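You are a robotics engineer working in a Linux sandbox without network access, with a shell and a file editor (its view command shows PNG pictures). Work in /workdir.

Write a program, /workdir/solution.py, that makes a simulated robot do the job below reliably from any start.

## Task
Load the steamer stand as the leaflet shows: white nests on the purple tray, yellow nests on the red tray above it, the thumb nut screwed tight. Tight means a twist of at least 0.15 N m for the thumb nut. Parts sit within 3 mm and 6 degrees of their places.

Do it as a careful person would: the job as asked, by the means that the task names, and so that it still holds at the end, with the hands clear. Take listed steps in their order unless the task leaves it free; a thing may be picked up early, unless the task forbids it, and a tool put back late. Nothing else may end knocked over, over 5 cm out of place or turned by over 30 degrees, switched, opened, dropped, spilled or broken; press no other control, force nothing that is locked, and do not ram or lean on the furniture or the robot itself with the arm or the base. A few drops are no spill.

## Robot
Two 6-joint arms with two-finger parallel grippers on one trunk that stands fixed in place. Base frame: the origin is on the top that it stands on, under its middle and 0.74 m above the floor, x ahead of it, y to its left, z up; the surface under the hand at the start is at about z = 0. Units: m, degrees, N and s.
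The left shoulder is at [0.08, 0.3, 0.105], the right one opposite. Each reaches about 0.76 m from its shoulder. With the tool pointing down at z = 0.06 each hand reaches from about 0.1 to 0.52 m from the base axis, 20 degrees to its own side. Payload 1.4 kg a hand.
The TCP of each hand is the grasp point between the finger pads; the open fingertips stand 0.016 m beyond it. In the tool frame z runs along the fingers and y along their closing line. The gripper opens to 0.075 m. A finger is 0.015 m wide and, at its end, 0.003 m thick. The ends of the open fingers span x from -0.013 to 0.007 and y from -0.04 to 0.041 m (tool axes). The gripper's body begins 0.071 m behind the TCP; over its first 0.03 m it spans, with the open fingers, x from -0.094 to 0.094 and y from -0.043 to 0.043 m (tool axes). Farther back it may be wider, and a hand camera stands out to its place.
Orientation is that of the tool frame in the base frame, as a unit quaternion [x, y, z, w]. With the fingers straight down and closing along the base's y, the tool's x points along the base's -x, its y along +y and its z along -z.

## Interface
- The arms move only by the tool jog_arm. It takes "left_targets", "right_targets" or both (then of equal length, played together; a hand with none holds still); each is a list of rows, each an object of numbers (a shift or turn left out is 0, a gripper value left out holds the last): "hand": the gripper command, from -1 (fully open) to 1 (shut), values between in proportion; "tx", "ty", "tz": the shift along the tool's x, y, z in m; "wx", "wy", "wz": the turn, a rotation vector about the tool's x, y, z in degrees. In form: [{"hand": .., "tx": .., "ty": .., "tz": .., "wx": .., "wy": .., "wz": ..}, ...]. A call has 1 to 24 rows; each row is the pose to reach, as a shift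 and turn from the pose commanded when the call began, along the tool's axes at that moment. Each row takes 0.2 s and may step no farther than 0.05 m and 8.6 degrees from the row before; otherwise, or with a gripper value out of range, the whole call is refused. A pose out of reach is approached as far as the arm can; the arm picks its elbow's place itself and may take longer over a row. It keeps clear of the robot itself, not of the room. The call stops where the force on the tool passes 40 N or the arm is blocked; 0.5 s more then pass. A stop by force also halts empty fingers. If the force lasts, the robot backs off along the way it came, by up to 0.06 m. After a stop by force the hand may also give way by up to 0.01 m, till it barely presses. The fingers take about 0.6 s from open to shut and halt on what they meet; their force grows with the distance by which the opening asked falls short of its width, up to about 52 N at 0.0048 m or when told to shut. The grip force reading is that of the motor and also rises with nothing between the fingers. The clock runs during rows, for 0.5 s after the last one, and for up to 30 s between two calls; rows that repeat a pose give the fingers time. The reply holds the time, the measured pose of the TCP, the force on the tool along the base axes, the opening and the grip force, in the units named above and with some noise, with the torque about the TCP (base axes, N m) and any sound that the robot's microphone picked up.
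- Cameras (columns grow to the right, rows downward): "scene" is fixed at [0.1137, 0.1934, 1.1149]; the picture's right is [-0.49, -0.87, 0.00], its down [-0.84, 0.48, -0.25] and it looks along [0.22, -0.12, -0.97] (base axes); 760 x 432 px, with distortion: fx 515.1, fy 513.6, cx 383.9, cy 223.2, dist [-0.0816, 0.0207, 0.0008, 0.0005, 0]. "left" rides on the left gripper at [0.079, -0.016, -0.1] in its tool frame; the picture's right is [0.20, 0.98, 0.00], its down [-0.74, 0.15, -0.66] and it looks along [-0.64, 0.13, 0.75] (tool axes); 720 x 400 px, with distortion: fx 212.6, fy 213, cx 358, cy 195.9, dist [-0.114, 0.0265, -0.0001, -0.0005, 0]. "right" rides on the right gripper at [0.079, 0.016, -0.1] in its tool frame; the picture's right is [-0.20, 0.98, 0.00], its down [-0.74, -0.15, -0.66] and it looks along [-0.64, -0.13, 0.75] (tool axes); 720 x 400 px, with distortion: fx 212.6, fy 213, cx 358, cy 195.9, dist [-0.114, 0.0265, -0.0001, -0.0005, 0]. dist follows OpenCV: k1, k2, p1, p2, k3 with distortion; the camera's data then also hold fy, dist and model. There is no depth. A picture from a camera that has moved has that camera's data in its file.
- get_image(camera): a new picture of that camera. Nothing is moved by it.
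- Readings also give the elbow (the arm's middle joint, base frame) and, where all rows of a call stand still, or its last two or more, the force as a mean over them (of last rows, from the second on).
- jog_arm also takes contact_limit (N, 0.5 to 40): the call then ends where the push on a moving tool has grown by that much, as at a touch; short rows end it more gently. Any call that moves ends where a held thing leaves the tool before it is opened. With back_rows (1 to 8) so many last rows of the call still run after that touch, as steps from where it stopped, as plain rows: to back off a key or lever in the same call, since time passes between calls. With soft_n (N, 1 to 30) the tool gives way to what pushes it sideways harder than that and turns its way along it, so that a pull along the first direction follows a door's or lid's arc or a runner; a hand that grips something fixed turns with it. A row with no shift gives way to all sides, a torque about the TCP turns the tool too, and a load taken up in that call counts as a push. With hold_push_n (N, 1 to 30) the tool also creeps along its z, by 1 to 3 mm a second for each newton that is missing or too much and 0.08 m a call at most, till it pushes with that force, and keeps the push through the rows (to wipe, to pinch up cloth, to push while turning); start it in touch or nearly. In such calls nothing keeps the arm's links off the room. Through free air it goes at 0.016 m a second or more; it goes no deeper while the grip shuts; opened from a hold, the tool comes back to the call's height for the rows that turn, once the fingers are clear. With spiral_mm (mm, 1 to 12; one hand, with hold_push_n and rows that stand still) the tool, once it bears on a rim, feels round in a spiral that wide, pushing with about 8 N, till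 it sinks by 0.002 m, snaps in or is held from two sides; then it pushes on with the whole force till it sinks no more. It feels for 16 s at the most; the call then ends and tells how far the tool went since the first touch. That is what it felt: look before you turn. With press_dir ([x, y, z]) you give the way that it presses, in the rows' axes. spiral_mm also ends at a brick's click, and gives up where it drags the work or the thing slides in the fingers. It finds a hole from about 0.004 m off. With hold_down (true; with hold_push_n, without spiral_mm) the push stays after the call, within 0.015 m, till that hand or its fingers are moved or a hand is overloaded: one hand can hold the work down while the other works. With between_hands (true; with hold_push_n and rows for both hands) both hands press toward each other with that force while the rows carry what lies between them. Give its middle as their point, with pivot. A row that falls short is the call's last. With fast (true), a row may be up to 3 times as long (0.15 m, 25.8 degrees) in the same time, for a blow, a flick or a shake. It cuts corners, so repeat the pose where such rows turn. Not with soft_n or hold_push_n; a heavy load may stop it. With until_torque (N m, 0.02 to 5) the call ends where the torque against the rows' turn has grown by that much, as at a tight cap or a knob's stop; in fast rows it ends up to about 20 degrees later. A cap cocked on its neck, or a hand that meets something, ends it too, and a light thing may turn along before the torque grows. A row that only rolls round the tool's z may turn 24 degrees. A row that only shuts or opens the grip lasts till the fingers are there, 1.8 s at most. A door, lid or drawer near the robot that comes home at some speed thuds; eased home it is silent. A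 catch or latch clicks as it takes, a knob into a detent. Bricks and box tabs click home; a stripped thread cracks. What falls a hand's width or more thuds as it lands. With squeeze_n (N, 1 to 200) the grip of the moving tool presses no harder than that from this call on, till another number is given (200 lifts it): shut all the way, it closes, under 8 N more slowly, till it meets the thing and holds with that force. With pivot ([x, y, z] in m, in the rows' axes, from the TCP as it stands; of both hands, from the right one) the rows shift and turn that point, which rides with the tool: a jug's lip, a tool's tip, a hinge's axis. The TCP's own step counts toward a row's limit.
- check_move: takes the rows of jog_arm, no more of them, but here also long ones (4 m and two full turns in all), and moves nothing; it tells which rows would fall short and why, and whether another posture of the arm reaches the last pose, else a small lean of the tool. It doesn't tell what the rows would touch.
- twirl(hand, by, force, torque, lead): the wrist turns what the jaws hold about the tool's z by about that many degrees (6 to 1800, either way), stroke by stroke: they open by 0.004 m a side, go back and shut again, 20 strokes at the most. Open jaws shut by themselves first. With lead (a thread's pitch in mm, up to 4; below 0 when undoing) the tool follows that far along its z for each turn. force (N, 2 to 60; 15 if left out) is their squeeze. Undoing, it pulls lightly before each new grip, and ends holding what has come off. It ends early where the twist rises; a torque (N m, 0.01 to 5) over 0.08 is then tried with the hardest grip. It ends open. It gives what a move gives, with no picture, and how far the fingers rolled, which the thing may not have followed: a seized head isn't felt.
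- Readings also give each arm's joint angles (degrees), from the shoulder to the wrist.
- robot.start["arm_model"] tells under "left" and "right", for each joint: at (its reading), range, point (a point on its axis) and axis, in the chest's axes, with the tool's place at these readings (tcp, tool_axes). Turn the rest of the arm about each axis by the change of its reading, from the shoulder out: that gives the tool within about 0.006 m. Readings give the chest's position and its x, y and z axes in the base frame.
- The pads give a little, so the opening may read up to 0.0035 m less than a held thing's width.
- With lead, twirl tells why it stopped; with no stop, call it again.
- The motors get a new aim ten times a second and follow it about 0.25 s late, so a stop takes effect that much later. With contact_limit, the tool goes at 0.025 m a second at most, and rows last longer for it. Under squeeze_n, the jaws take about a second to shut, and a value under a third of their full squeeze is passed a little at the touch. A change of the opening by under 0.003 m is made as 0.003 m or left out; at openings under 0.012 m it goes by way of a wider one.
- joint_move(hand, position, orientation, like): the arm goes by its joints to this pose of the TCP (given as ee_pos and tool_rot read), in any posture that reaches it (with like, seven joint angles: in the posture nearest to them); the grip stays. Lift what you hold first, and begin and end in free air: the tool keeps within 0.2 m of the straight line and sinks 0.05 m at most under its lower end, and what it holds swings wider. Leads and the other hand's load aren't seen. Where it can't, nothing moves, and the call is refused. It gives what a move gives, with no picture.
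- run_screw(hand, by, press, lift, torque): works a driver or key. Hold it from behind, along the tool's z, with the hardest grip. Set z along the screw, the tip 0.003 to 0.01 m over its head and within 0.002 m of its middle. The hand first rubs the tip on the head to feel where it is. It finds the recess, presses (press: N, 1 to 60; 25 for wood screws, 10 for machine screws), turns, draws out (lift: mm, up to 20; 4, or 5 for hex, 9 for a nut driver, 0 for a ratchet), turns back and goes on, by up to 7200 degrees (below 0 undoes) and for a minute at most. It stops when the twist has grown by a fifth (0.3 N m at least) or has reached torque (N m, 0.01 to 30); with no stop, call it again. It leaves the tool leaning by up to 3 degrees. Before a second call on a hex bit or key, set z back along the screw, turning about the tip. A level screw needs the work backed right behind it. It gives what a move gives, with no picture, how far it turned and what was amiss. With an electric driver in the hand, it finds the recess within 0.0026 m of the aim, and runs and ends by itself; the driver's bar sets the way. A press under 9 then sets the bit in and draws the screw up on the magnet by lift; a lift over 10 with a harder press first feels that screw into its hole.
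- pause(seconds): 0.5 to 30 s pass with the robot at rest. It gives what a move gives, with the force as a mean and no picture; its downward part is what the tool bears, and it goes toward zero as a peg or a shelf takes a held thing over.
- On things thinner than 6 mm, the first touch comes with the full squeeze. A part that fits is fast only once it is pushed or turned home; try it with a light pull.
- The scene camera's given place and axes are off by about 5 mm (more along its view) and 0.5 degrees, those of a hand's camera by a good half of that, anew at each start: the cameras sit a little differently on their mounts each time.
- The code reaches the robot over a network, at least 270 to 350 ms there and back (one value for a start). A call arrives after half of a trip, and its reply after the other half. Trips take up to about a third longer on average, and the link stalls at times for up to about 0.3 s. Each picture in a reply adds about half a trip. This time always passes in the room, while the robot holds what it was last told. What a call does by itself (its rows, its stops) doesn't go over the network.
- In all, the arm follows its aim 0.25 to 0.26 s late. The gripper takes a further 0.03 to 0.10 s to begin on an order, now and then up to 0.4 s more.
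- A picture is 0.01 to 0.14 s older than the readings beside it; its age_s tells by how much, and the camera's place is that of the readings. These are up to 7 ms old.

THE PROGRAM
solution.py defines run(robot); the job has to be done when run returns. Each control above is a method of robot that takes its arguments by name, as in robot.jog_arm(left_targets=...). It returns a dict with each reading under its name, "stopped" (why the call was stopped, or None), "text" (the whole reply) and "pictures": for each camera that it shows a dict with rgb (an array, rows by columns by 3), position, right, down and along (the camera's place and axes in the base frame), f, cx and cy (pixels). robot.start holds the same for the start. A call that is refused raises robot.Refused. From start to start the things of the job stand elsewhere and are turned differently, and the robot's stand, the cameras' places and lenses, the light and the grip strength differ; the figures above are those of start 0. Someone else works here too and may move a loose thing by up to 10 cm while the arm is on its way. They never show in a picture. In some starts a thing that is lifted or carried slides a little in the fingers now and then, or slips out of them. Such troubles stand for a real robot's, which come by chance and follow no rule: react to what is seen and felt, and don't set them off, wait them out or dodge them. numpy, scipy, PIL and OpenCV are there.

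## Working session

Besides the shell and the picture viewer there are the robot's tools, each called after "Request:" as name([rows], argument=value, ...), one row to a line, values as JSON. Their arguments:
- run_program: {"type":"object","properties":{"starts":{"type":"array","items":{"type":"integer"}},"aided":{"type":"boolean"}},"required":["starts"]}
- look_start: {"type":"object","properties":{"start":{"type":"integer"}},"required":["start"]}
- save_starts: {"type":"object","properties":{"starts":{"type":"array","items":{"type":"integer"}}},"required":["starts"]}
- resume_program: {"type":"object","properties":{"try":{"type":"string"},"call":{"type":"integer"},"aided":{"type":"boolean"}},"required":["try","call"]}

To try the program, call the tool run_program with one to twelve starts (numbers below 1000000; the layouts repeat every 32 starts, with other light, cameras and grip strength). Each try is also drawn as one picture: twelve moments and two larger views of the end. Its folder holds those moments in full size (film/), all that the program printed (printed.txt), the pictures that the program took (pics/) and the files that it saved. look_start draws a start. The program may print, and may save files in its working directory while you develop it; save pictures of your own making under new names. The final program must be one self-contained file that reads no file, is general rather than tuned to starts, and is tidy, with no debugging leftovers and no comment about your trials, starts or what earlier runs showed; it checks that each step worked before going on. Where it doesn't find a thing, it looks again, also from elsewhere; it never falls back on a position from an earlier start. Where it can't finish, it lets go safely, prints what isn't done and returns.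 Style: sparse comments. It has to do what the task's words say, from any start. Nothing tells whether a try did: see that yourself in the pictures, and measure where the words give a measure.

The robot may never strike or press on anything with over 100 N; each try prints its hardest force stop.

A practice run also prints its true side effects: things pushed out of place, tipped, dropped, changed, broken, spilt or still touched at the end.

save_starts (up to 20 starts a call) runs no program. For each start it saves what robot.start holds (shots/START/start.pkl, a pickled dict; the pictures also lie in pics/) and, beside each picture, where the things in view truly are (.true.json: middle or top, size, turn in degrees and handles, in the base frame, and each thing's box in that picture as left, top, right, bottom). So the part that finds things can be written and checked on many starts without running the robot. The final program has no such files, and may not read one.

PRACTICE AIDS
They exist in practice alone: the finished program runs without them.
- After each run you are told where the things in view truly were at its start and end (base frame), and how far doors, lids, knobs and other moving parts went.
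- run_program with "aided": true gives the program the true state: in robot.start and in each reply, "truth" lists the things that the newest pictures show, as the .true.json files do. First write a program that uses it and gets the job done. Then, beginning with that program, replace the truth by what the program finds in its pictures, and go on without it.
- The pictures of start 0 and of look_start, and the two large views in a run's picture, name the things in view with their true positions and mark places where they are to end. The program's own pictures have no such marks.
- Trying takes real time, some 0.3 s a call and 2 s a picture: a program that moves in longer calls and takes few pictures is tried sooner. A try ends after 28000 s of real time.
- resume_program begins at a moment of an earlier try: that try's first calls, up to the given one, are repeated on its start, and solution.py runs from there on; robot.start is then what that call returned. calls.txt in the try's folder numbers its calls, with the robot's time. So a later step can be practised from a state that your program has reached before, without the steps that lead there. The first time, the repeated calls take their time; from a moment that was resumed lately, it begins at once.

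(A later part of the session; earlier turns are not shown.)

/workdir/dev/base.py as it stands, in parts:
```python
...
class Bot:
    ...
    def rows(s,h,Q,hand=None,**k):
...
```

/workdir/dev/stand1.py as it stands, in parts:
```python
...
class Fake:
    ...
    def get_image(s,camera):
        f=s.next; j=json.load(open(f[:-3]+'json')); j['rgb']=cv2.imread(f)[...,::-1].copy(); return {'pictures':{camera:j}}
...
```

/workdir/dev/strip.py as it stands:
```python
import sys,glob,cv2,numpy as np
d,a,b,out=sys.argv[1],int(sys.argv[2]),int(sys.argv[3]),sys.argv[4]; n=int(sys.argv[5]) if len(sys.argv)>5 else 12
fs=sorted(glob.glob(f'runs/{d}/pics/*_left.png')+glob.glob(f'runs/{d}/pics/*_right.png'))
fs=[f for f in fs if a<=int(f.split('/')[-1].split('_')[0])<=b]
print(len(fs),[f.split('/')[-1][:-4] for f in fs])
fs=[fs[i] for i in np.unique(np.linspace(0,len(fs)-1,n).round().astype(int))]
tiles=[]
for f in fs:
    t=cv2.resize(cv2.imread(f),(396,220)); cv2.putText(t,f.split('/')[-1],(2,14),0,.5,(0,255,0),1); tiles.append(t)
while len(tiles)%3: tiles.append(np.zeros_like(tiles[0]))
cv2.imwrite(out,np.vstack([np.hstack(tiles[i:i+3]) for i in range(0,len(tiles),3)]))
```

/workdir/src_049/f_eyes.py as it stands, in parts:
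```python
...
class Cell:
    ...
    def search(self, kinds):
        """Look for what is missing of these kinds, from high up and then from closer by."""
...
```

View /workdir/dev/m1.png

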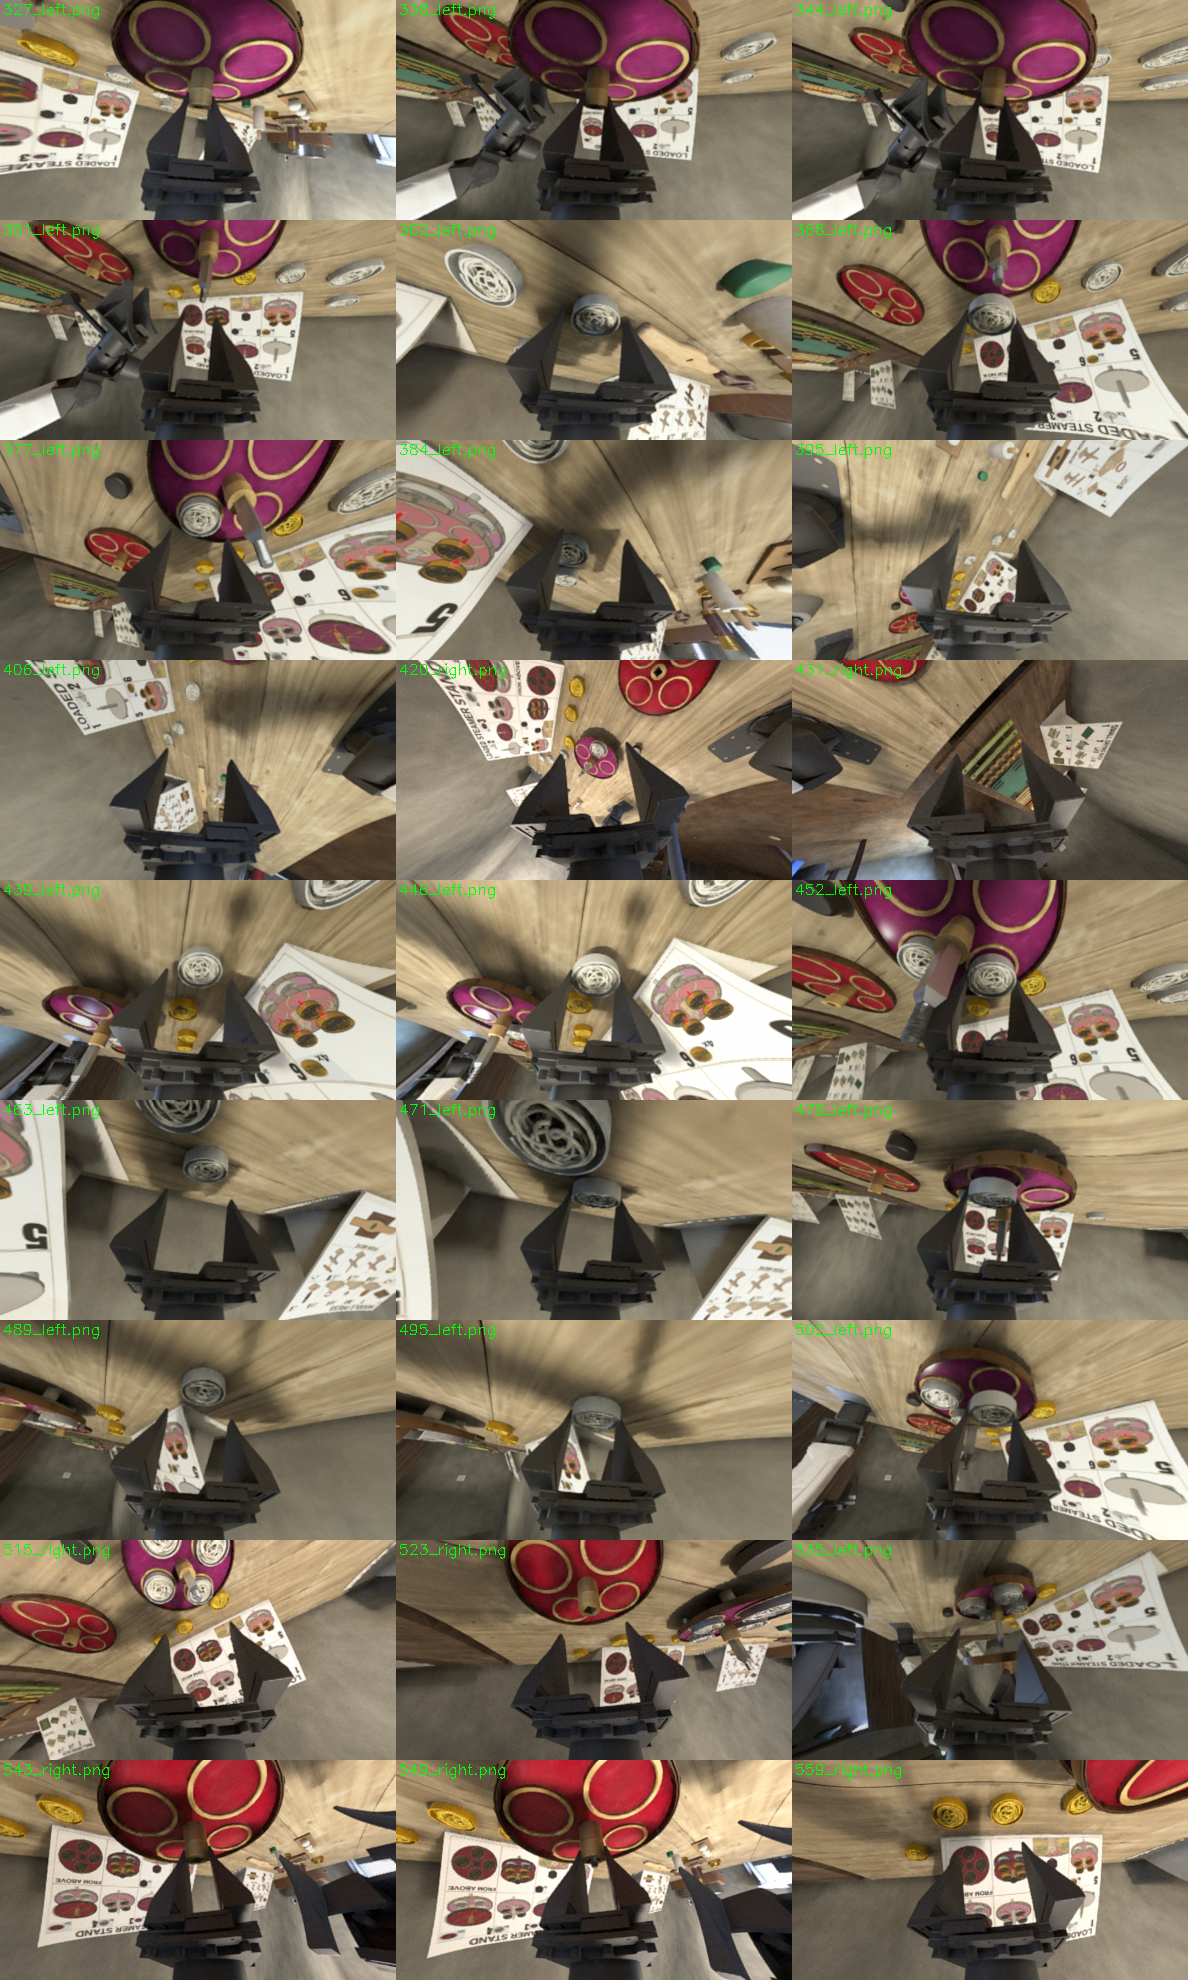

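```bash
cd /workdir && python dev/strip.py 049_start531 380 392 dev/m1.png 6 && python - <<'EOF'
import glob,json
calls=[l.split() for l in open('runs/049_start531/calls.txt')]
g=[c for c in calls if c[3]=='get_image']
fs=sorted(f for f in glob.glob('runs/049_start531/pics/*.png') if not f.split('/')[-1].startswith('000'))
print(' '.join(f"{c[0]}:{f.split('/')[-1][:5]}" for c,f in zip(g,fs) if int(c[0])>205))
EOF
cat > solution.py <<'EOF'
def run(robot):
    for camera in ('scene', 'right', 'left'):
        reply = robot.get_image(camera=camera)
        for thing in reply.get('truth', []):
            if thing['name'].startswith(('steamer stand', 'purple')):
                print(camera, {k: v for k, v in thing.items() if k in ('name', 'centre', 'yaw', 'tilt')})
EOF
```

```text
5 ['380_left', '382_left', '384_left', '386_left', '392_left']
206:244_l 208:246_l 210:249_l 214:253_l 221:261_l 224:264_l 227:267_l 230:270_l 234:275_l 237:278_l 240:281_l 245:286_r 248:290_r 251:293_r 255:297_r 258:300_r 261:303_r 266:309_l 269:312_l 272:315_l 274:317_l 276:320_l 278:322_l 280:324_l 283:327_l 288:332_r 289:333_l 293:338_l 295:340_l 297:342_l 299:344_l 301:346_l 303:348_l 306:351_l 310:356_l 312:358_l 314:360_l 316:362_l 318:364_l 320:366_l 322:368_l 324:370_l 326:372_l 331:377_l 333:380_l 335:382_l 337:384_l 339:386_l 345:392_l 348:395_l 351:398_l 355:403_l 358:406_l 361:409_l 366:414_r 369:417_r 372:420_r 376:425_r 379:428_r 382:431_r 386:435_l 388:437_l 390:439_l 392:442_l 394:444_l 396:446_l 398:448_l 400:450_l 402:452_l 409:459_l 411:461_l 413:463_l 415:465_l 417:467_l 420:471_l 422:473_l 424:475_l 426:477_l 428:479_l 434:485_l 436:487_l 438:489_l 440:491_l 442:493_l 444:495_l 446:497_l 448:500_l 450:502_l 452:504_l 457:509_l 463:515_r 466:518_r 468:520_r 470:523_r 472:525_r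 474:527_r 477:530_r 482:535_l 483:536_r 488:541_r 490:543_r 492:545_r 494:547_r 496:549_r 498:551_r 501:555_r 505:559_r 507:561_r 509:563_r 511:565_r 513:567_r 515:569_r 517:571_r 519:573_r 521:575_r 530:585_r 532:587_r 534:589_r 536:591_r 538:593_r 544:599_r 546:601_r 548:603_r 550:605_r 552:607_r 558:613_r 560:615_r 562:617_r 564:619_r 566:622_r 568:624_r 570:626_r 572:628_r 574:630_r 576:632_r 580:636_r 585:641_l 587:643_l 589:645_l 591:647_l 593:649_l 595:651_l 597:654_l 599:656_l 601:658_l 607:664_l 610:667_l 615:672_r 618:675_r 620:677_r 622:679_r 624:681_r 626:683_r 630:687_r 632:689_r 634:692_r 636:694_r 638:696_r 644:702_r 649:707_r 655:713_l 657:715_l 660:718_l 667:726_l 674:733_l 681:740_l 688:747_l 695:755_l 702:762_l 709:769_l 716:777_l 723:784_l 730:791_l 737:798_l 744:806_l 751:813_l 758:820_l 764:826_l 772:834_l 775:837_l
```

View /workdir/dev/m1.png

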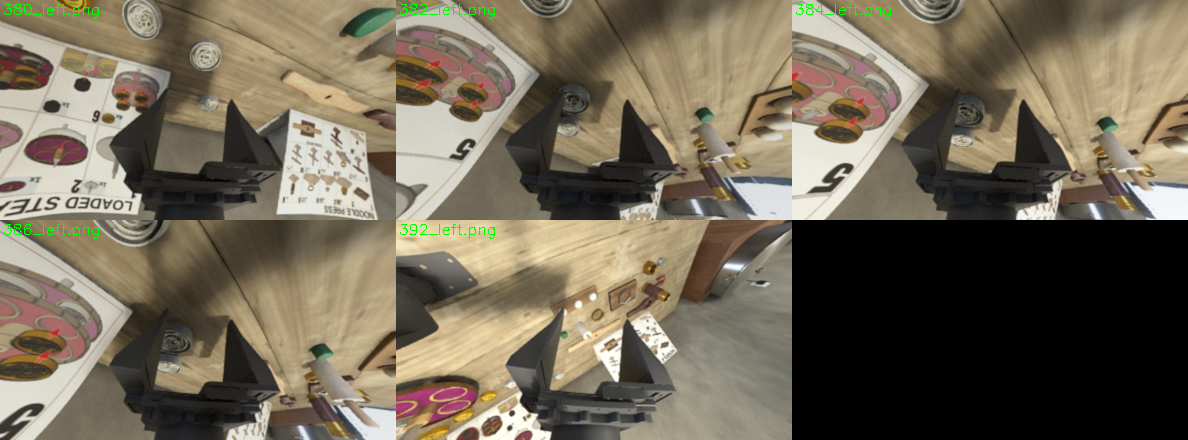

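Request:
resume_program(try="049_start531", call=214, aided=true)

```text
start 531: the program ran to its end; ended at 487 s after 3 calls; force stops 0; side effects: ns tray0 is still touched; picture: runs/054_start531/film.png
truly, at the start (base frame, m): steamer stand middle [0.325, 0.059, 0.074], turned -88.0 degrees; purple lined steaming tray middle [0.27, 0.287, 0.025], turned 65.0 degrees; white noodle nest middle [0.478, 0.197, 0.009], turned -107.0 degrees; white noodle nest middle [0.633, 0.369, 0.009], turned -103.0 degrees; white noodle nest middle [0.504, 0.31, 0.009], turned 160.0 degrees; white noodle nest middle [0.494, 0.423, 0.009], turned 48.0 degrees; red lined steaming tray middle [0.307, -0.268, 0.025], turned 73.0 degrees; yellow noodle nest middle [0.467, 0.094, 0.009], turned -130.0 degrees; yellow noodle nest middle [0.494, -0.034, 0.009], turned 151.0 degrees; yellow noodle nest middle [0.497, -0.13, 0.009], turned 157.0 degrees; yellow noodle nest middle [0.608, -0.241, 0.009], turned 116.0 degrees; thumb nut middle [0.227, -0.073, 0.012], turned 57.0 degrees; plunger cap middle [0.375, 0.51, 0.011], turned 90.0 degrees; stiff dough ball middle [0.265, 0.545, 0.023], turned 90.0 degrees; plunger peg middle [0.375, 0.585, 0.053], turned 90.0 degrees; stiff dough ball middle [0.265, 0.605, 0.023], turned 90.0 degrees
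truly, at the end (base frame, m): steamer stand middle [0.325, 0.053, 0.074], turned -84.0 degrees; purple lined steaming tray middle [0.295, 0.29, 0.061], turned 68.0 degrees; white noodle nest middle [0.478, 0.197, 0.009], turned -107.0 degrees; white noodle nest middle [0.633, 0.369, 0.009], turned -103.0 degrees; white noodle nest middle [0.504, 0.31, 0.009], turned 160.0 degrees; white noodle nest middle [0.494, 0.423, 0.009], turned 48.0 degrees; red lined steaming tray middle [0.307, -0.268, 0.025], turned 73.0 degrees; yellow noodle nest middle [0.467, 0.094, 0.009], turned -130.0 degrees; yellow noodle nest middle [0.494, -0.034, 0.009], turned 151.0 degrees; yellow noodle nest middle [0.497, -0.13, 0.009], turned 157.0 degrees; yellow noodle nest middle [0.608, -0.241, 0.009], turned 116.0 degrees; stiff dough ball middle [0.265, 0.545, 0.023], turned 90.0 degrees; plunger peg middle [0.375, 0.585, 0.053], turned 90.0 degrees; stiff dough ball middle [0.265, 0.605, 0.023], turned 90.0 degrees; stiff dough ball middle [0.265, 0.665, 0.023], turned 90.0 degrees; knurled collar middle [0.375, 0.675, 0.007], turned 90.0 degrees
scene {'name': 'steamer stand', 'centre': [0.325, 0.053, 0.074], 'yaw': -84.0, 'tilt': 0}
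scene {'name': 'purple lined steaming tray', 'centre': [0.295, 0.29, 0.061], 'yaw': 68.0, 'tilt': 5}
right {'name': 'steamer stand', 'centre': [0.325, 0.053, 0.074], 'yaw': -84.0, 'tilt': 0}
right {'name': 'purple lined steaming tray', 'centre': [0.295, 0.29, 0.061], 'yaw': 68.0, 'tilt': 5}
left {'name': 'steamer stand', 'centre': [0.325, 0.053, 0.074], 'yaw': -84.0, 'tilt': 0}
left {'name': 'purple lined steaming tray', 'centre': [0.295, 0.29, 0.061], 'yaw': 68.0, 'tilt': 5}
```

```bash
cd /workdir && cp dev/solution_049.py solution.py && cat src/c_see.py | sed -n 1,260p; ls -d runs/*/notes.txt | sed 's/_start.*//' | uniq -c
```

```text
# ---------------------------------------------------------------- pictures

WOOD = np.array([150., 128., 95.])


def camera_pose(picture):
    return from_axes(picture['position'], [picture['right'], picture['down'], picture['along']])


def sample(image, pixels, how=cv2.INTER_LINEAR):
    flat = pixels.reshape(len(pixels), -1, 2).astype(np.float32)
    values = cv2.remap(image, flat[..., 0], flat[..., 1], how, borderMode=cv2.BORDER_REPLICATE)
    return values.reshape(pixels.shape[:-1] + image.shape[2:])


def blur(image, sigma):
    return cv2.GaussianBlur(image, (0, 0), sigma)


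def wall(eye, middle, radius, low, high, outward, count):
    """Where a round wall is seen from above to meet what lies outside (1) or inside (-1) it.

    Gives points, their tangents and the way toward that side.
    """
    out = polar(np.arange(count) * 2 * np.pi / count)
    rim = middle + radius * out
    seen = ((eye - rim) * out).sum(1) * outward > 0
    return rim + np.where(seen, low, high)[:, None] * UP, np.cross(UP, out), out * outward


def hidden(points, eye, cylinders):
    """Which points lie behind any of the upright cylinders (x, y, radius, bottom, top)."""
    if not len(cylinders):
        return np.zeros(len(points), bool)
    x, y, radius, bottom, top = np.asarray(cylinders, float).T[..., None]
    ray = eye - points
    ends = np.sort([(level - points[:, 2]) / (ray[:, 2] + 1e-9) for level in (bottom, top)], 0).clip(0, 1)
    offset = vec(x, y) - points[:, :2]
    along = np.clip((offset * ray[:, :2]).sum(-1) / (norm(ray[:, :2]) ** 2 + 1e-12), *ends)
    return ((norm(offset - along[..., None] * ray[:, :2]) < radius) & (ends[1] > ends[0])).any(0)


def pockets(tray):
    return apply(tray, POCKET_AT * polar(np.arange(4) * np.pi / 2))


def tray_edges(eye):
    rings = [wall(eye, middle, radius, FLOOR_Z, RING_Z, side, 40)
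             for middle in pockets(np.eye(4)) for radius, side in ((RING_IN, -1), (RING_OUT, 1))]
    points, along, out = (np.vstack(part) for part in zip(*rings))
    level_with_rim = points + (eye - points) * ((RIM_Z - points[:, 2]) / (eye[2] - points[:, 2] + 1e-9))[:, None]
    seen = norm(level_with_rim[:, :2]) < FLOOR_R
    return points[seen], along[seen], out[seen]


def laden_tray_edges(eye):
    """With the rim, for views in which nests hide most of the rings."""
    rim = wall(eye, 0, FLOOR_R - .0005, FLOOR_Z, RIM_Z - .0012, -1, 60)
    return [np.vstack(parts) for parts in zip(tray_edges(eye), rim)]


def outline(radius, low, high, foot=None, count=90):
    """The edges of a drum: its rims, as far as they bound it."""
    out = polar(np.arange(count) * 2 * np.pi / count)
    top, bottom, along = radius * out + high * UP, (foot or radius) * out + low * UP, np.cross(UP, out)

    def edges(eye):
        wall_shows = ((eye - top) * np.cross(along, top - bottom)).sum(1) > 0
        bounds = np.r_[wall_shows != (eye[2] > high), wall_shows != (eye[2] < low)]
        return [np.vstack(pair)[bounds] for pair in ((top, bottom), (along, along), (-out - UP, UP - out))]
    return edges


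def nut_edges(eye):
    def free(edges, other):
        keep = ~hidden(edges[0] + .03 * unit(edges[0] - eye), eye, [other])
        return [part[keep] for part in edges]

    aside = np.arccos(min(1, NUT_R / norm(eye[:2])))
    angles, heights = grid(bearing_of(eye) + np.array([-aside, aside]),
                           np.linspace(.009, .021, 1 + int(14 * norm(unit(eye)[:2]) ** 2)))
    flanks = NUT_R * polar(angles) + heights[:, None] * UP, 0 * polar(angles) + UP, -polar(angles)
    cap = free(outline(.0168, STEM_H, .0228)(eye), (0, 0, STEM_R, 0, STEM_H))
    stem = free(outline(STEM_R, 0, STEM_H, count=45)(eye), (0, 0, .0175, .006, .0228))
    return [np.vstack(parts) for parts in zip(cap, flanks, stem)]


def tipped_edges(kind, lean):
    T = lying(kind, lean)

    def edges(eye):
        points, along, inward = EDGES[kind](apply(inverse(T), eye))
        return apply(T, points), along @ T[:3, :3].T, inward @ T[:3, :3].T
    return edges


EDGES = {'purple': tray_edges, 'red': tray_edges, 'stand': outline(.0797, DISC_Z - .001, DISC_Z),
         'white': outline(NEST_R, 0, NEST_H, .0272), 'yellow': outline(NEST_R, 0, NEST_H, .0272),
         'nut': nut_edges, 'laden': laden_tray_edges,
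         **{(kind, lean): tipped_edges(kind, lean) for kind in RESTS for lean in RESTS[kind]}}


# A colour mix in which each kind is brighter than its surround, and how far inside (px) its edge then shows.
# The nut may be brighter or darker: it has two mixes, in which any step counts.
MIXES = {**dict.fromkeys(('purple', 'red', 'laden'), ((1, -1, 0), 0)), 'stand': ((-1, 0, 1.5), .15),
         'white': ((-1, .3, 1.1), 0), 'yellow': ((0, 1, -1.4), .6), 'nut': (((1, 1.5), (0, 0), (0, -1.5)), .5)}
MIXES |= {(kind, lean): MIXES[kind] for kind in RESTS for lean in RESTS[kind]}


def likeness(rgb, kind):
    """For each pixel, from 0 to 1, how much its colour is that of this kind of part."""
    red, green, blue = np.moveaxis(rgb, -1, 0)

    def over(value, level, soft):
        return np.clip((value - level) / soft + .5, 0, 1)

    if kind in ('purple', 'red'):
        purple = over(blue - green, .3 * (red - green), 4)
        return over(red, 1.6 * green + 8, 8) * over(blue, green - 8, 4) * (purple if kind == 'purple' else 1 - purple)
    if kind == 'yellow':
        return over(green, 1.9 * blue + 8, 15) * over(green, .5 * red, 10)
    plain = over(green, .76 * red, 8) * over(1.12 * red + 4, green, 6)
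    grey = over(blue / (red + 2), .74, .08) * plain
    if kind == 'nut':
        return np.maximum(grey * over(170, red, 50), plain * over(62, red, 20))
    return grey * over(red, 85 if kind == 'white' else 50, 30)


class Fit:
    """A part's pose in a camera's frame, with the equations (lhs @ twist = rhs) that its edges give."""

    def __init__(self, pose, lhs, rhs, found, sought):
        self.pose, self.lhs, self.rhs, self.found, self.sought = pose, lhs, rhs, found, sought

    def good(self, share=.5, least=25):
        return self.found >= max(least, share * self.sought)


class View:
    """A hand's picture, with the best present guess at its camera's pose."""

    def __init__(self, arm, picture):
        self.arm, self.q, self.pose = arm, arm.q, arm.eye(arm.q)
        self.rgb = picture['rgb'].astype(np.float32) * arm.gains
        self.focal = np.array([picture['f'], picture.get('fy', picture['f'])])
        self.middle = np.array([picture['cx'], picture['cy']])
        self.bend = np.array(picture.get('dist', np.zeros(5)), float)
        self.size = np.array(self.rgb.shape[1::-1])
        self.clear = np.ones(self.rgb.shape[:2], np.uint8)

    def project(self, points):
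        """Pixels of points given in the camera's frame."""
        flat = points[..., :2] / np.maximum(points[..., 2:], 1e-3)
        x, y = flat[..., 0], flat[..., 1]
        rr = np.minimum(x * x + y * y, 1.6 * norm(self.size / 2 / self.focal) ** 2)
        k1, k2, p1, p2, k3 = self.bend
        skew = vec(2 * p1 * x * y + p2 * (rr + 2 * x * x), p1 * (rr + 2 * y * y) + 2 * p2 * x * y).clip(-.05, .05)
        bent = flat * (1 + rr * (k1 + rr * (k2 + rr * k3)))[..., None] + skew
        return (bent * self.focal + self.middle).clip(-9999, 9999)

    def pixels(self, points):
        return self.project((points - self.pose[:3, 3]) @ self.pose[:3, :3])

    def shows(self, pixels, border=2):
        inside = ((pixels > border) & (pixels < self.size - 1 - border)).all(-1)
        column, row = np.moveaxis(np.clip(np.round(pixels), 0, self.size - 1).astype(int), -1, 0)
        return inside & (self.clear[row, column] > 0)

    def cover(self, centres, radii):
        """Mark the part of the picture that these spheres take up."""
        local = apply(inverse(self.pose), centres)
        for point, radius in zip(local, radii):
            if point[2] > radius + .01:
                across = unit(np.cross(point, [1., 0, 0]))
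                round_it = polar(np.arange(12) * np.pi / 6)[:, :2] @ np.array([across, np.cross(unit(point), across)])
                cv2.fillConvexPoly(self.clear, self.project(point + radius * round_it).round().astype(np.int32), 0)

    def plan(self, cells, covers=()):
        """The colours at these points of a level plane, and how well each is seen."""
        pixels, rays = self.pixels(cells), self.pose[:3, 3] - cells
        margin = sample(blur(self.clear.astype(np.float32), 3), pixels) ** 8
        weight = self.shows(pixels) * margin * (rays[..., 2] / norm(rays) ** 2) ** 2
        weight[weight > 0] *= ~hidden(cells[weight > 0], self.pose[:3, 3], covers)
        return sample(self.rgb, pixels), weight

    def edge_shifts(self, image, pixels, tangent, normal, span):
        """How far along each normal the image rises most steeply, and how steeply."""
        offsets = np.arange(-span - 2, span + 2.01, .25)
        strip = pixels[:, None, None] + offsets[:, None, None] * normal[:, None, None]
        profile = sample(image, strip + np.array([-.8, 0, .8])[:, None] * tangent[:, None, None], cv2.INTER_CUBIC)
        slope = np.gradient(cv2.GaussianBlur(profile.mean(2), (13, 1), 2.2), .25, axis=1)
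        if slope.ndim > 2:
            slope = norm(slope)
            slope -= 1.5 * np.percentile(slope, 20)
        peak = 8 + (slope * np.exp(-.25 * (offsets / span) ** 2))[:, 8:-8].argmax(1)
        height = slope[np.arange(len(peak)), peak]
        weight = (slope - .6 * height[:, None]).clip(0) * (np.abs(offsets - offsets[peak, None]) < 2)
        return weight @ offsets / (weight.sum(1) + 1e-9), height

    def snap(self, kind, guess, reach=.024):
        """Shift a guess on its level to where the part's outline lies on the most edges."""
        image = blur(self.rgb @ np.array(MIXES[kind][0], np.float32), 1).reshape(*self.clear.shape, -1)
        points, along, inward = EDGES[kind](apply(inverse(guess), self.pose[:3, 3]))
        normal = self.across(inverse(self.pose) @ guess, points, along, inward)[2]
        shifts = vec(*grid(*[np.linspace(-reach, reach, 33)] * 2), 0)
        pixels = self.pixels(apply(guess, points) + shifts[:, None])
        step = sample(image, pixels + 2 * normal) - sample(image, pixels - 2 * normal)
        rise = norm(step) if step.shape[-1] > 1 else step[..., 0]
        return motion(shifts[(np.tanh(rise / 20) * self.shows(pixels)).sum(1).argmax()]) @ guess

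    def across(self, pose, points, along, inward):
        """Pixels, tangents and inward normals of an outline that has this pose in the camera's frame."""
        pixels = self.project(apply(pose, points))
        tangent, inner = (self.project(apply(pose, points + 1e-4 * way)) - pixels for way in (along, inward))
        normal = unit(tangent)[:, ::-1] * [1, -1]
        return pixels, unit(tangent), normal * np.sign((inner * normal).sum(1))[:, None]

    def fit(self, kind, guess, spread, spans, covers=()):
        """Move a part's outline from `guess` onto its edges in the picture."""
        mix, inset = MIXES[kind]
        image = self.rgb @ np.array(mix, np.float32)
        prior = np.r_[spread, .25] ** -2.
        first = pose = inverse(self.pose) @ guess
        for span in spans:
            points, along, inward = EDGES[kind](inverse(pose)[:3, 3])
            if len(points) < 9:
                return Fit(first, None, None, 0, 0)
            pixels, tangent, normal = self.across(pose, points, along, inward)
            sought = self.shows(pixels + 2 * normal) & self.shows(pixels - 2 * normal)
            sought &= ~hidden(apply(self.pose @ pose, points), self.pose[:3, 3], covers)
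            shift, height = self.edge_shifts(image, pixels + inset * normal, tangent, normal, span)
            use = sought & (height > 2) & (np.abs(shift) < span)
            moved = self.project(apply(pose @ motion(1e-5 * np.eye(6)[:, :3], 1e-5 * np.eye(6)[:, 3:]), points))
            J, shift = np.c_[((moved - pixels) * normal).sum(-1).T / 1e-5, np.ones(len(points))][use], shift[use]
            pull, step = np.r_[twist(inverse(pose) @ first), 0] * prior, np.zeros(7)
            for softness in np.array([2, 1, .5, .3, .3]) * span:
                trust = (1 + ((shift - J @ step) / softness) ** 2) ** -2. / .45 ** 2
                lhs, rhs = J.T * trust @ J, J.T * trust @ shift
                step = np.linalg.solve(lhs + np.diag(prior), rhs + pull)
            pose = pose @ motion(step[:3], step[3:6])
        blend = lhs[:6, 6] / (lhs[6, 6] + prior[6])
        lhs, rhs = lhs[:6, :6] - np.outer(blend, lhs[6, :6]), rhs[:6] - blend * rhs[6]
        return Fit(pose, lhs, rhs - lhs @ step[:6], int((np.abs(shift - J @ step) < .7).sum()), int(sought.sum()))


def disc(radius, step, hole=-1.):
    reach = np.arange(-int(radius / step) - 1, int(radius / step) + 2) * step
    distance = np.hypot(reach[:, None], reach)
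    within, beyond = (np.clip(depth / step + .5, 0, 1) for depth in (radius - distance, distance - hole))
    return (within * beyond).astype(np.float32)


def mean_under(kernel, image, valid):
    """Mean of the valid pixels under the kernel, and the share of them that is valid."""
    share, total = (cv2.filter2D(layer.astype(np.float32), -1, kernel / kernel.sum(), borderType=cv2.BORDER_CONSTANT)
                    for layer in (valid, image * valid))
    return total / np.maximum(share, 1e-3), share

      2 runs/010
      4 runs/011
      4 runs/012
      4 runs/013
      1 runs/014
      1 runs/015
      1 runs/016
      1 runs/017
      1 runs/018
      1 runs/019
     12 runs/020
      1 runs/021
     12 runs/025
     12 runs/026
     12 runs/027
      1 runs/028
     12 runs/029
     12 runs/030
     12 runs/031
      1 runs/032
      1 runs/033
      1 runs/034
      1 runs/035
     12 runs/036
      1 runs/037
      4 runs/039
      1 runs/042
      5 runs/047
      1 runs/048
      4 runs/050
```

```bash
cd /workdir && cat > dev/conf.py <<'EOF'
import glob,re,collections
pat=collections.Counter(); rows=[]
for f in sorted(glob.glob('runs/0[23][0169]_*/notes.txt')):
    if '020' in f or '021' in f or '026' in f: continue
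    L=open(f).read().splitlines()
    start=None
    for i,l in enumerate(L):
        if ' chosen ' in l: start=i
        m=re.search(r'gripped (\w+) width ([\d.]+)',l)
        if m and start is not None and m[1] in('white','yellow','nut'):
            calls=collections.OrderedDict()
            for k in L[start:i]:
                c=k.split()[1]
                if f' match ' in k and m[1] in k:
                    w=k.split(); calls.setdefault(c,[]).append((int(w[5]),int(w[6]),w[-1]))
            s=''.join('S' if any(x[2]=='True' for x in v) else '-' for v in calls.values())
            pat[m[1],s]+=1
            if '-' in s: rows.append((f[5:-10],m[1],m[2],s,[v if all(x[2]=='False' for x in v) else 'ok' for v in calls.values()]))
            start=None
for k,v in sorted(pat.items()): print(k,v)
for r in rows: print(*r)
EOF
python dev/conf.py | cut -c1-260
```

```text
('nut', 'SSS') 7
('nut', 'SSS-') 1
('nut', 'SSSS') 56
('white', '-SSS') 5
('white', 'S-SS') 1
('white', 'SSS') 13
('white', 'SSSS') 187
('yellow', 'SSS') 16
('yellow', 'SSSS') 197
029_start248 white 55.2 S-SS ['ok', [(47, 90, 'False'), (47, 90, 'False'), (23, 90, 'False'), (20, 90, 'False')], 'ok', 'ok']
031_start293 white 55.2 -SSS [[(40, 90, 'False'), (41, 90, 'False')], 'ok', 'ok', 'ok']
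036_start428 white 55.2 -SSS [[(49, 90, 'False'), (6, 23, 'False'), (20, 77, 'False'), (49, 90, 'False')], 'ok', 'ok', 'ok']
036_start433 white 55.4 -SSS [[(47, 90, 'False'), (47, 90, 'False')], 'ok', 'ok', 'ok']
036_start436 white 55.1 -SSS [[(42, 90, 'False'), (20, 70, 'False'), (25, 90, 'False'), (43, 90, 'False')], 'ok', 'ok', 'ok']
036_start439 nut 32.8 SSS- ['ok', 'ok', 'ok', [(45, 106, 'False'), (48, 106, 'False'), (25, 52, 'False'), (22, 81, 'False'), (21, 104, 'False'), (46, 106, 'False')]]
039_start450 white 55.1 -SSS [[(41, 90, 'False'), (41, 90, 'False')], 'ok', 'ok', 'ok']
```

```bash
cd /workdir && sed -i "s/in('white','yellow','nut')/in('purple','red')/" dev/conf.py && python dev/conf.py | cut -c1-200 | head -30; cat src/e_room.py; grep -n "confirm(" src/*.py
```

```text
('purple', 'SSS') 32
('purple', 'SSS-SS') 1
('purple', 'SSSS') 36
('purple', 'SSSSS') 2
('purple', 'SSSSSS') 1
('red', 'SSS') 10
('red', 'SSSS') 44
('red', 'SSSSSS') 3
('red', 'SSSSSSSS') 1
039_start450 purple 26.2 SSS-SS ['ok', 'ok', 'ok', [(40, 73, 'False')], 'ok', 'ok']


# ---------------------------------------------------------------- clearance and routes

RADII = {'purple': TRAY_R, 'red': TRAY_R, 'stand': DISC_R, 'white': NEST_R, 'yellow': NEST_R, 'nut': NUT_R}
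SHAPES = {'stand': [(DISC_R, DISC_Z), (.0085, .128), (STUD_R, STUD_Z)], 'nut': [(NUT_R, NUT_H)],
          **dict.fromkeys(('purple', 'red'), [(TRAY_R, RIM_Z), (HUB_R, TRAY_H)]),
          **dict.fromkeys(('white', 'yellow'), [(NEST_R, NEST_H)])}
LEAFLET_HALF, LEAFLET_DEPTH = .21, .2
MAP_X, MAP_Y, MAP_STEP = np.arange(-.2, .95, .005), np.arange(-1, 1, .005), .005


class Part:
    """A thing of the job. A `stray` one may not stand flat; one that is known to have tipped over has a `lean`."""

    def __init__(self, kind, pose):
        self.kind, self.pose, self.home, self.mark = kind, pose, pose[:3, 3], None
        self.radius, self.is_tray = RADII[kind], kind in ('purple', 'red')
        self.seat, self.held, self.last_seen = None, None, -np.inf
        self.square, self.centred = 0., 0.
        self.stray, self.lean = False, 0

    @property
    def shape(self):
        return (self.kind, self.lean) if self.lean else self.kind

    @property
    def place(self):
        return self.pose[:3, 3]

    def cylinders(self):
        x, y, z = self.place
        return [(x, y, radius, z, z + height) for radius, height in SHAPES[self.kind]]

    def spheres(self, held):
        """Spheres round the part when it has the pose `held` in the tool frame."""
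        r = .007 if self.is_tray else .009
        count = int(self.radius * 500) + 4
        centres = (self.radius - r) * polar(np.arange(count) * 2 * np.pi / count) + r * UP
        if self.is_tray:
            centres = np.vstack([centres, centres[::3] * [.55, .55, 1]])
        return np.c_[apply(held, centres), np.full(len(centres), r)]


def signed_distance(mask):
    inside, outside = (cv2.distanceTransform(m.astype(np.uint8), cv2.DIST_L2, 3).clip(0, 200) for m in (mask, ~mask))
    return (outside - inside) * MAP_STEP


def looked_up(field, points):
    rows = np.clip((points[..., 0] - MAP_X[0]) / MAP_STEP + .5, 0, len(MAP_X) - 1).astype(int)
    columns = np.clip((points[..., 1] - MAP_Y[0]) / MAP_STEP + .5, 0, len(MAP_Y) - 1).astype(int)
    return field[rows, columns]


def leaflet_feet(paper):
    """Poses of the middles of the long, straight edges at which table gives way to paper."""
    yaws, depths, sides = np.arange(-60, 60) * DEG, np.arange(.3, .75, MAP_STEP), np.arange(-1.25, 1.25, MAP_STEP)

    def steps(yaw):
        cells = apply(upright(np.zeros(3), yaw), vec(depths[:, None], sides, 0))
        # What runs off the map is taken to go on, at half weight.
        turned = looked_up(paper, cells) * np.where(np.abs(cells[..., 1]) > MAP_Y[-1], .5, 1)
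        strips = cv2.blur(turned, (int(2 * LEAFLET_HALF / MAP_STEP), 3), borderType=cv2.BORDER_CONSTANT)
        return strips[4:] - strips[:-4]

    score, feet = np.array([steps(yaw) for yaw in yaws]), []
    while score.max() > .35:
        k, i, j = np.unravel_index(score.argmax(), score.shape)
        feet.append(upright(np.zeros(3), yaws[k]) @ motion([depths[i + 2], sides[j], 0]))
        score[..., np.abs(sides - sides[j]) < 2 * LEAFLET_HALF] = 0
        score[np.abs(yaws - yaw_of(feet[0])) > 9 * DEG] = 0
    return feet


class Room:
    """What the arms must keep clear of."""

    def __init__(self, arms):
        self.arms, self.parts = arms, []
        self.clutter, self.leaflets = np.ones((len(MAP_X), len(MAP_Y)), np.float32), []

    def chart(self, views):
        """Note what is neither table nor part: standing leaflets, and clutter of unknown height."""
        def measure(rgb):
            red, green, blue = np.moveaxis(blur(rgb, .7) + 2, -1, 0)
            odd = np.hypot((green / red - .85) / .15, (blue / red - .63) / .18) + (red < 45)
            return odd.clip(0, 1), ((blue / red - .7) / .12).clip(0, 1) * ((blue - 70) / 50).clip(0, 1)

        covers = [(x, y, r + .02, 0, top) for part in self.parts for x, y, r, _, top in part.cylinders()]
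        odd, paper, valid = fused(views, vec(MAP_X[:, None], MAP_Y, 0), measure, covers)
        odd = cv2.morphologyEx((valid & (odd > .55)).astype(np.uint8), cv2.MORPH_OPEN, np.ones((3, 3)))
        self.clutter = signed_distance(cv2.morphologyEx(odd, cv2.MORPH_CLOSE, np.ones((11, 11))) > 0)
        self.leaflets = leaflet_feet(paper * valid)

    def obstacles(self, arm, without=(), alone=False):
        """Cylinders round everything, less the flat bodies of `without`, and the other arm if `alone`."""
        other = self.arms['left' if arm.name == 'right' else 'right']
        found = [c for part in self.parts if part is not arm.load for c in part.cylinders()[part in without:]]
        found += [(0, 0, .05, 0, 2), (*other.base[:2], .06, 0, .16)]
        if alone:
            return found
        centres, radii = other.spheres(other.q)
        big = radii > .02
        found += [(x, y, r + .015, z - r - .015, z + r + .015) for (x, y, z), r in zip(centres[big], radii[big])]
        x, y, z = other.tool()[:3, 3]
        return found + [(x, y, .07, z - .04, z + .08)]

    def leaflet_gap(self, points):
        """The gap to the leaflets, which lean back, and to the wall at their backs."""
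        gap = np.ones(points.shape[:-1])
        for pose in self.leaflets:
            depth, along, height = np.moveaxis(apply(inverse(pose), points), -1, 0)
            outside = vec(.33 * height - .94 * depth, np.abs(along) - LEAFLET_HALF - .005, height - .27)
            gap = np.minimum(gap, norm(outside.clip(0)) + outside.max(-1).clip(None, 0))
            gap = np.minimum(gap, LEAFLET_DEPTH - depth + .1 * (np.abs(along) - .4).clip(0))
        return gap

    def clearance(self, arm, q, width=None, load=None, without=(), table=0., alone=False):
        """Least gap (m) at each posture; the gap to the table counts as wider by `table`."""
        centres, radii = arm.spheres(q, width, load)
        height = centres[..., 2]
        gap = (height - radii + table).min(-1)
        low, high = centres.min(-2) - .1, centres.max(-2) + .1
        for cylinder in self.obstacles(arm, without, alone):
            x, y, radius, bottom, top = cylinder
            near = (low < [x + radius, y + radius, top]).all(-1) & (high > [x - radius, y - radius, bottom]).all(-1)
            if near.any():
                gap[near] = np.minimum(gap[near], gap_to(centres[near], radii, cylinder).min(-1))
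        gap = np.minimum(gap, (self.leaflet_gap(centres) - radii).min(-1))
        clutter = np.maximum(looked_up(self.clutter, centres), height - .11) - radii
        gap = np.minimum(gap, clutter[..., :-7].min(-1).clip(.009))
        # The arm refuses to come near itself going by its readings, and must not truly touch itself either.
        near = norm(centres[..., :-15, :2] - arm.base[:2]).min(-1) < .2
        if near.any():
            read = arm.own_gap(q[near], arm.hand(width)) - .005
            true = arm.own_gap(q[near], arm.hand(width, load), arm.errors) + .005
            gap[near] = np.minimum(gap[near], np.minimum(read, true))
        return gap

    def berth(self, arm, q, width):
        """Least gap at each posture to where the tall post may be, as long as the stand is bare and easily shifted."""
        stands = [part for part in self.parts if part.kind == 'stand']
        if not stands or any(part.seat for part in self.parts):
            return np.ones(len(q))
        return gap_to(*arm.spheres(q, width), (*stands[0].place[:2], .11, 0, STUD_Z)).min(-1)

    def route(self, arm, goal, width):
        """Closely spaced joint values from the arm's posture to `goal` and the clearance along them, or None."""
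        part = arm.load
        load = None if part is None else part.spheres(part.held)
        ends = np.array([arm.q, goal])
        nodes = np.vstack([ends, self.waypoints(arm, ends)])

        def judge(Q):
            gap = self.clearance(arm, Q, width, load, table=-.02 if part is None else 0)
            T = arm.tool(Q)
            strain = 1 + ((.035 - gap).clip(0) / .009) ** 2
            if part is None:
                strain += ((.025 - self.berth(arm, Q, width)).clip(0, .035) / .009) ** 2
            else:
                strain += (lean_of(T @ part.held) / (8 * DEG)) ** 2 + 8 * T[:, 2, 3]
            return gap, strain

        gaps, strains = judge(nodes)
        least = min(.006, gaps[:2].min() - .002)
        keep = (gaps > max(least, .008)) | (np.arange(len(nodes)) < 2)
        nodes, strains = nodes[keep], strains[keep]
        span = (np.abs(nodes[:, None] - nodes) * [.4, .4, .3, .25, .2, .1]).max(-1)
        costs = span * np.minimum(strains[:, None], strains) + .03
        legs = {}
        for _ in range(250):
            stops = cheapest(costs)
            fresh = [leg for leg in zip(stops, stops[1:]) if leg not in legs]
            if not fresh:
                break
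            for a, b in fresh:
                Q = np.linspace(nodes[a], nodes[b], 3 + int(span[a, b] / .006))
                gap, strain = judge(Q)
                legs[a, b], legs[b, a] = (Q, gap), (Q[::-1], gap[::-1])
                costs[a, b] = costs[b, a] = span[a, b] * strain.mean() + .03 if gap.min() > least else np.inf
        else:
            judged = [[(a, b) in legs for b in range(len(nodes))] for a in range(len(nodes))]
            stops = cheapest(np.where(judged, costs, np.inf))
        if not stops:
            return None
        path, gap = (np.concatenate([legs[leg][i][:-1] for leg in zip(stops, stops[1:])]) for i in (0, 1))
        gap[np.cumsum([0] + [len(legs[leg][1]) - 1 for leg in zip(stops, stops[1:-1])])] *= .4
        return np.vstack([path, goal]), np.r_[gap, 0]

    def waypoints(self, arm, ends):
        """Postures above, behind and between the two ends of a route."""
        T = arm.tool(ends)
        headings = heading_of(T)
        tilts = np.arctan2((T[:, :3, 2] * polar(headings)).sum(1), -T[:, 2, 2])
        out = T[:, :3, 3] * [1, 1, 0] - arm.base
        bearings = bearing_of(out)
        rolls = wrap(headings - bearings)
        end, lift, back, more = grid([0, 1], [.03, .07, .13], [0, .07], [0, 15 * DEG])
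        above = tool_pose(T[end, :3, 3] + lift[:, None] * UP - back[:, None] * unit(out[end]),
                          headings[end], tilts[end] + more)
        share, reach, height, aside = np.random.default_rng(0).uniform(
            [-.2, .16, .07, -.25], [1.2, .5, .27, .25], (150, 4)).T
        bearing, part = np.interp(share, [0, 1], bearings) + aside, share.clip(0, 1)
        tilt = np.interp(part, [0, 1], tilts)
        if arm.load is None or not arm.load.is_tray:
            tilt = np.maximum(tilt, (height - .15) * 3 + (reach - .3).clip(0) * 1.8)
        between = tool_pose(arm.base + reach[:, None] * polar(bearing) + height[:, None] * UP,
                            bearing + np.interp(part, [0, 1], rolls) * (np.arange(150) % 3 > 0), tilt)
        q, reached = arm.solve(np.vstack([above, between]))
        return q[reached][:90]


def cheapest(costs):
    """The cheapest chain of nodes from the first to the second, or an empty list."""
    total, before = costs[0].copy(), np.zeros(len(costs), int)
    total[0] = 0
    for _ in range(5):
        through = total[:, None] + costs
        better = through.min(0) < total
        before, total = np.where(better, through.argmin(0), before), np.minimum(through.min(0), total)
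    stops = [1] if np.isfinite(total[1]) else []
    while stops and stops[0] != 0:
        stops.insert(0, int(before[stops[0]]))
    return stops
src/h_hands.py:31:    def confirm(self, arm, part, within):
src/h_hands.py:58:        return self.confirm(arm, part, .02)
src/h_hands.py:103:        self.confirm(arm, part, .006)
src/h_hands.py:107:            self.confirm(arm, part, .004)
src/h_hands.py:194:            self.confirm(arm, part, .02)
src/h_hands.py:221:            self.check_hold(arm, self.confirm(arm, tray, .006))
src/h_hands.py:230:        if not self.settled(self.confirm(arm, tray, .01), nest):
src/h_hands.py:351:        self.confirm(arm, tray, .02)
src/i_nut.py:23:            self.check_hold(arm, self.confirm(arm, tray, .005))
src/i_nut.py:33:        self.nut_gap(self.confirm(arm, tray, .005))
src/i_nut.py:79:        gap = self.nut_gap(self.confirm(arm, self.top(), .006))
```

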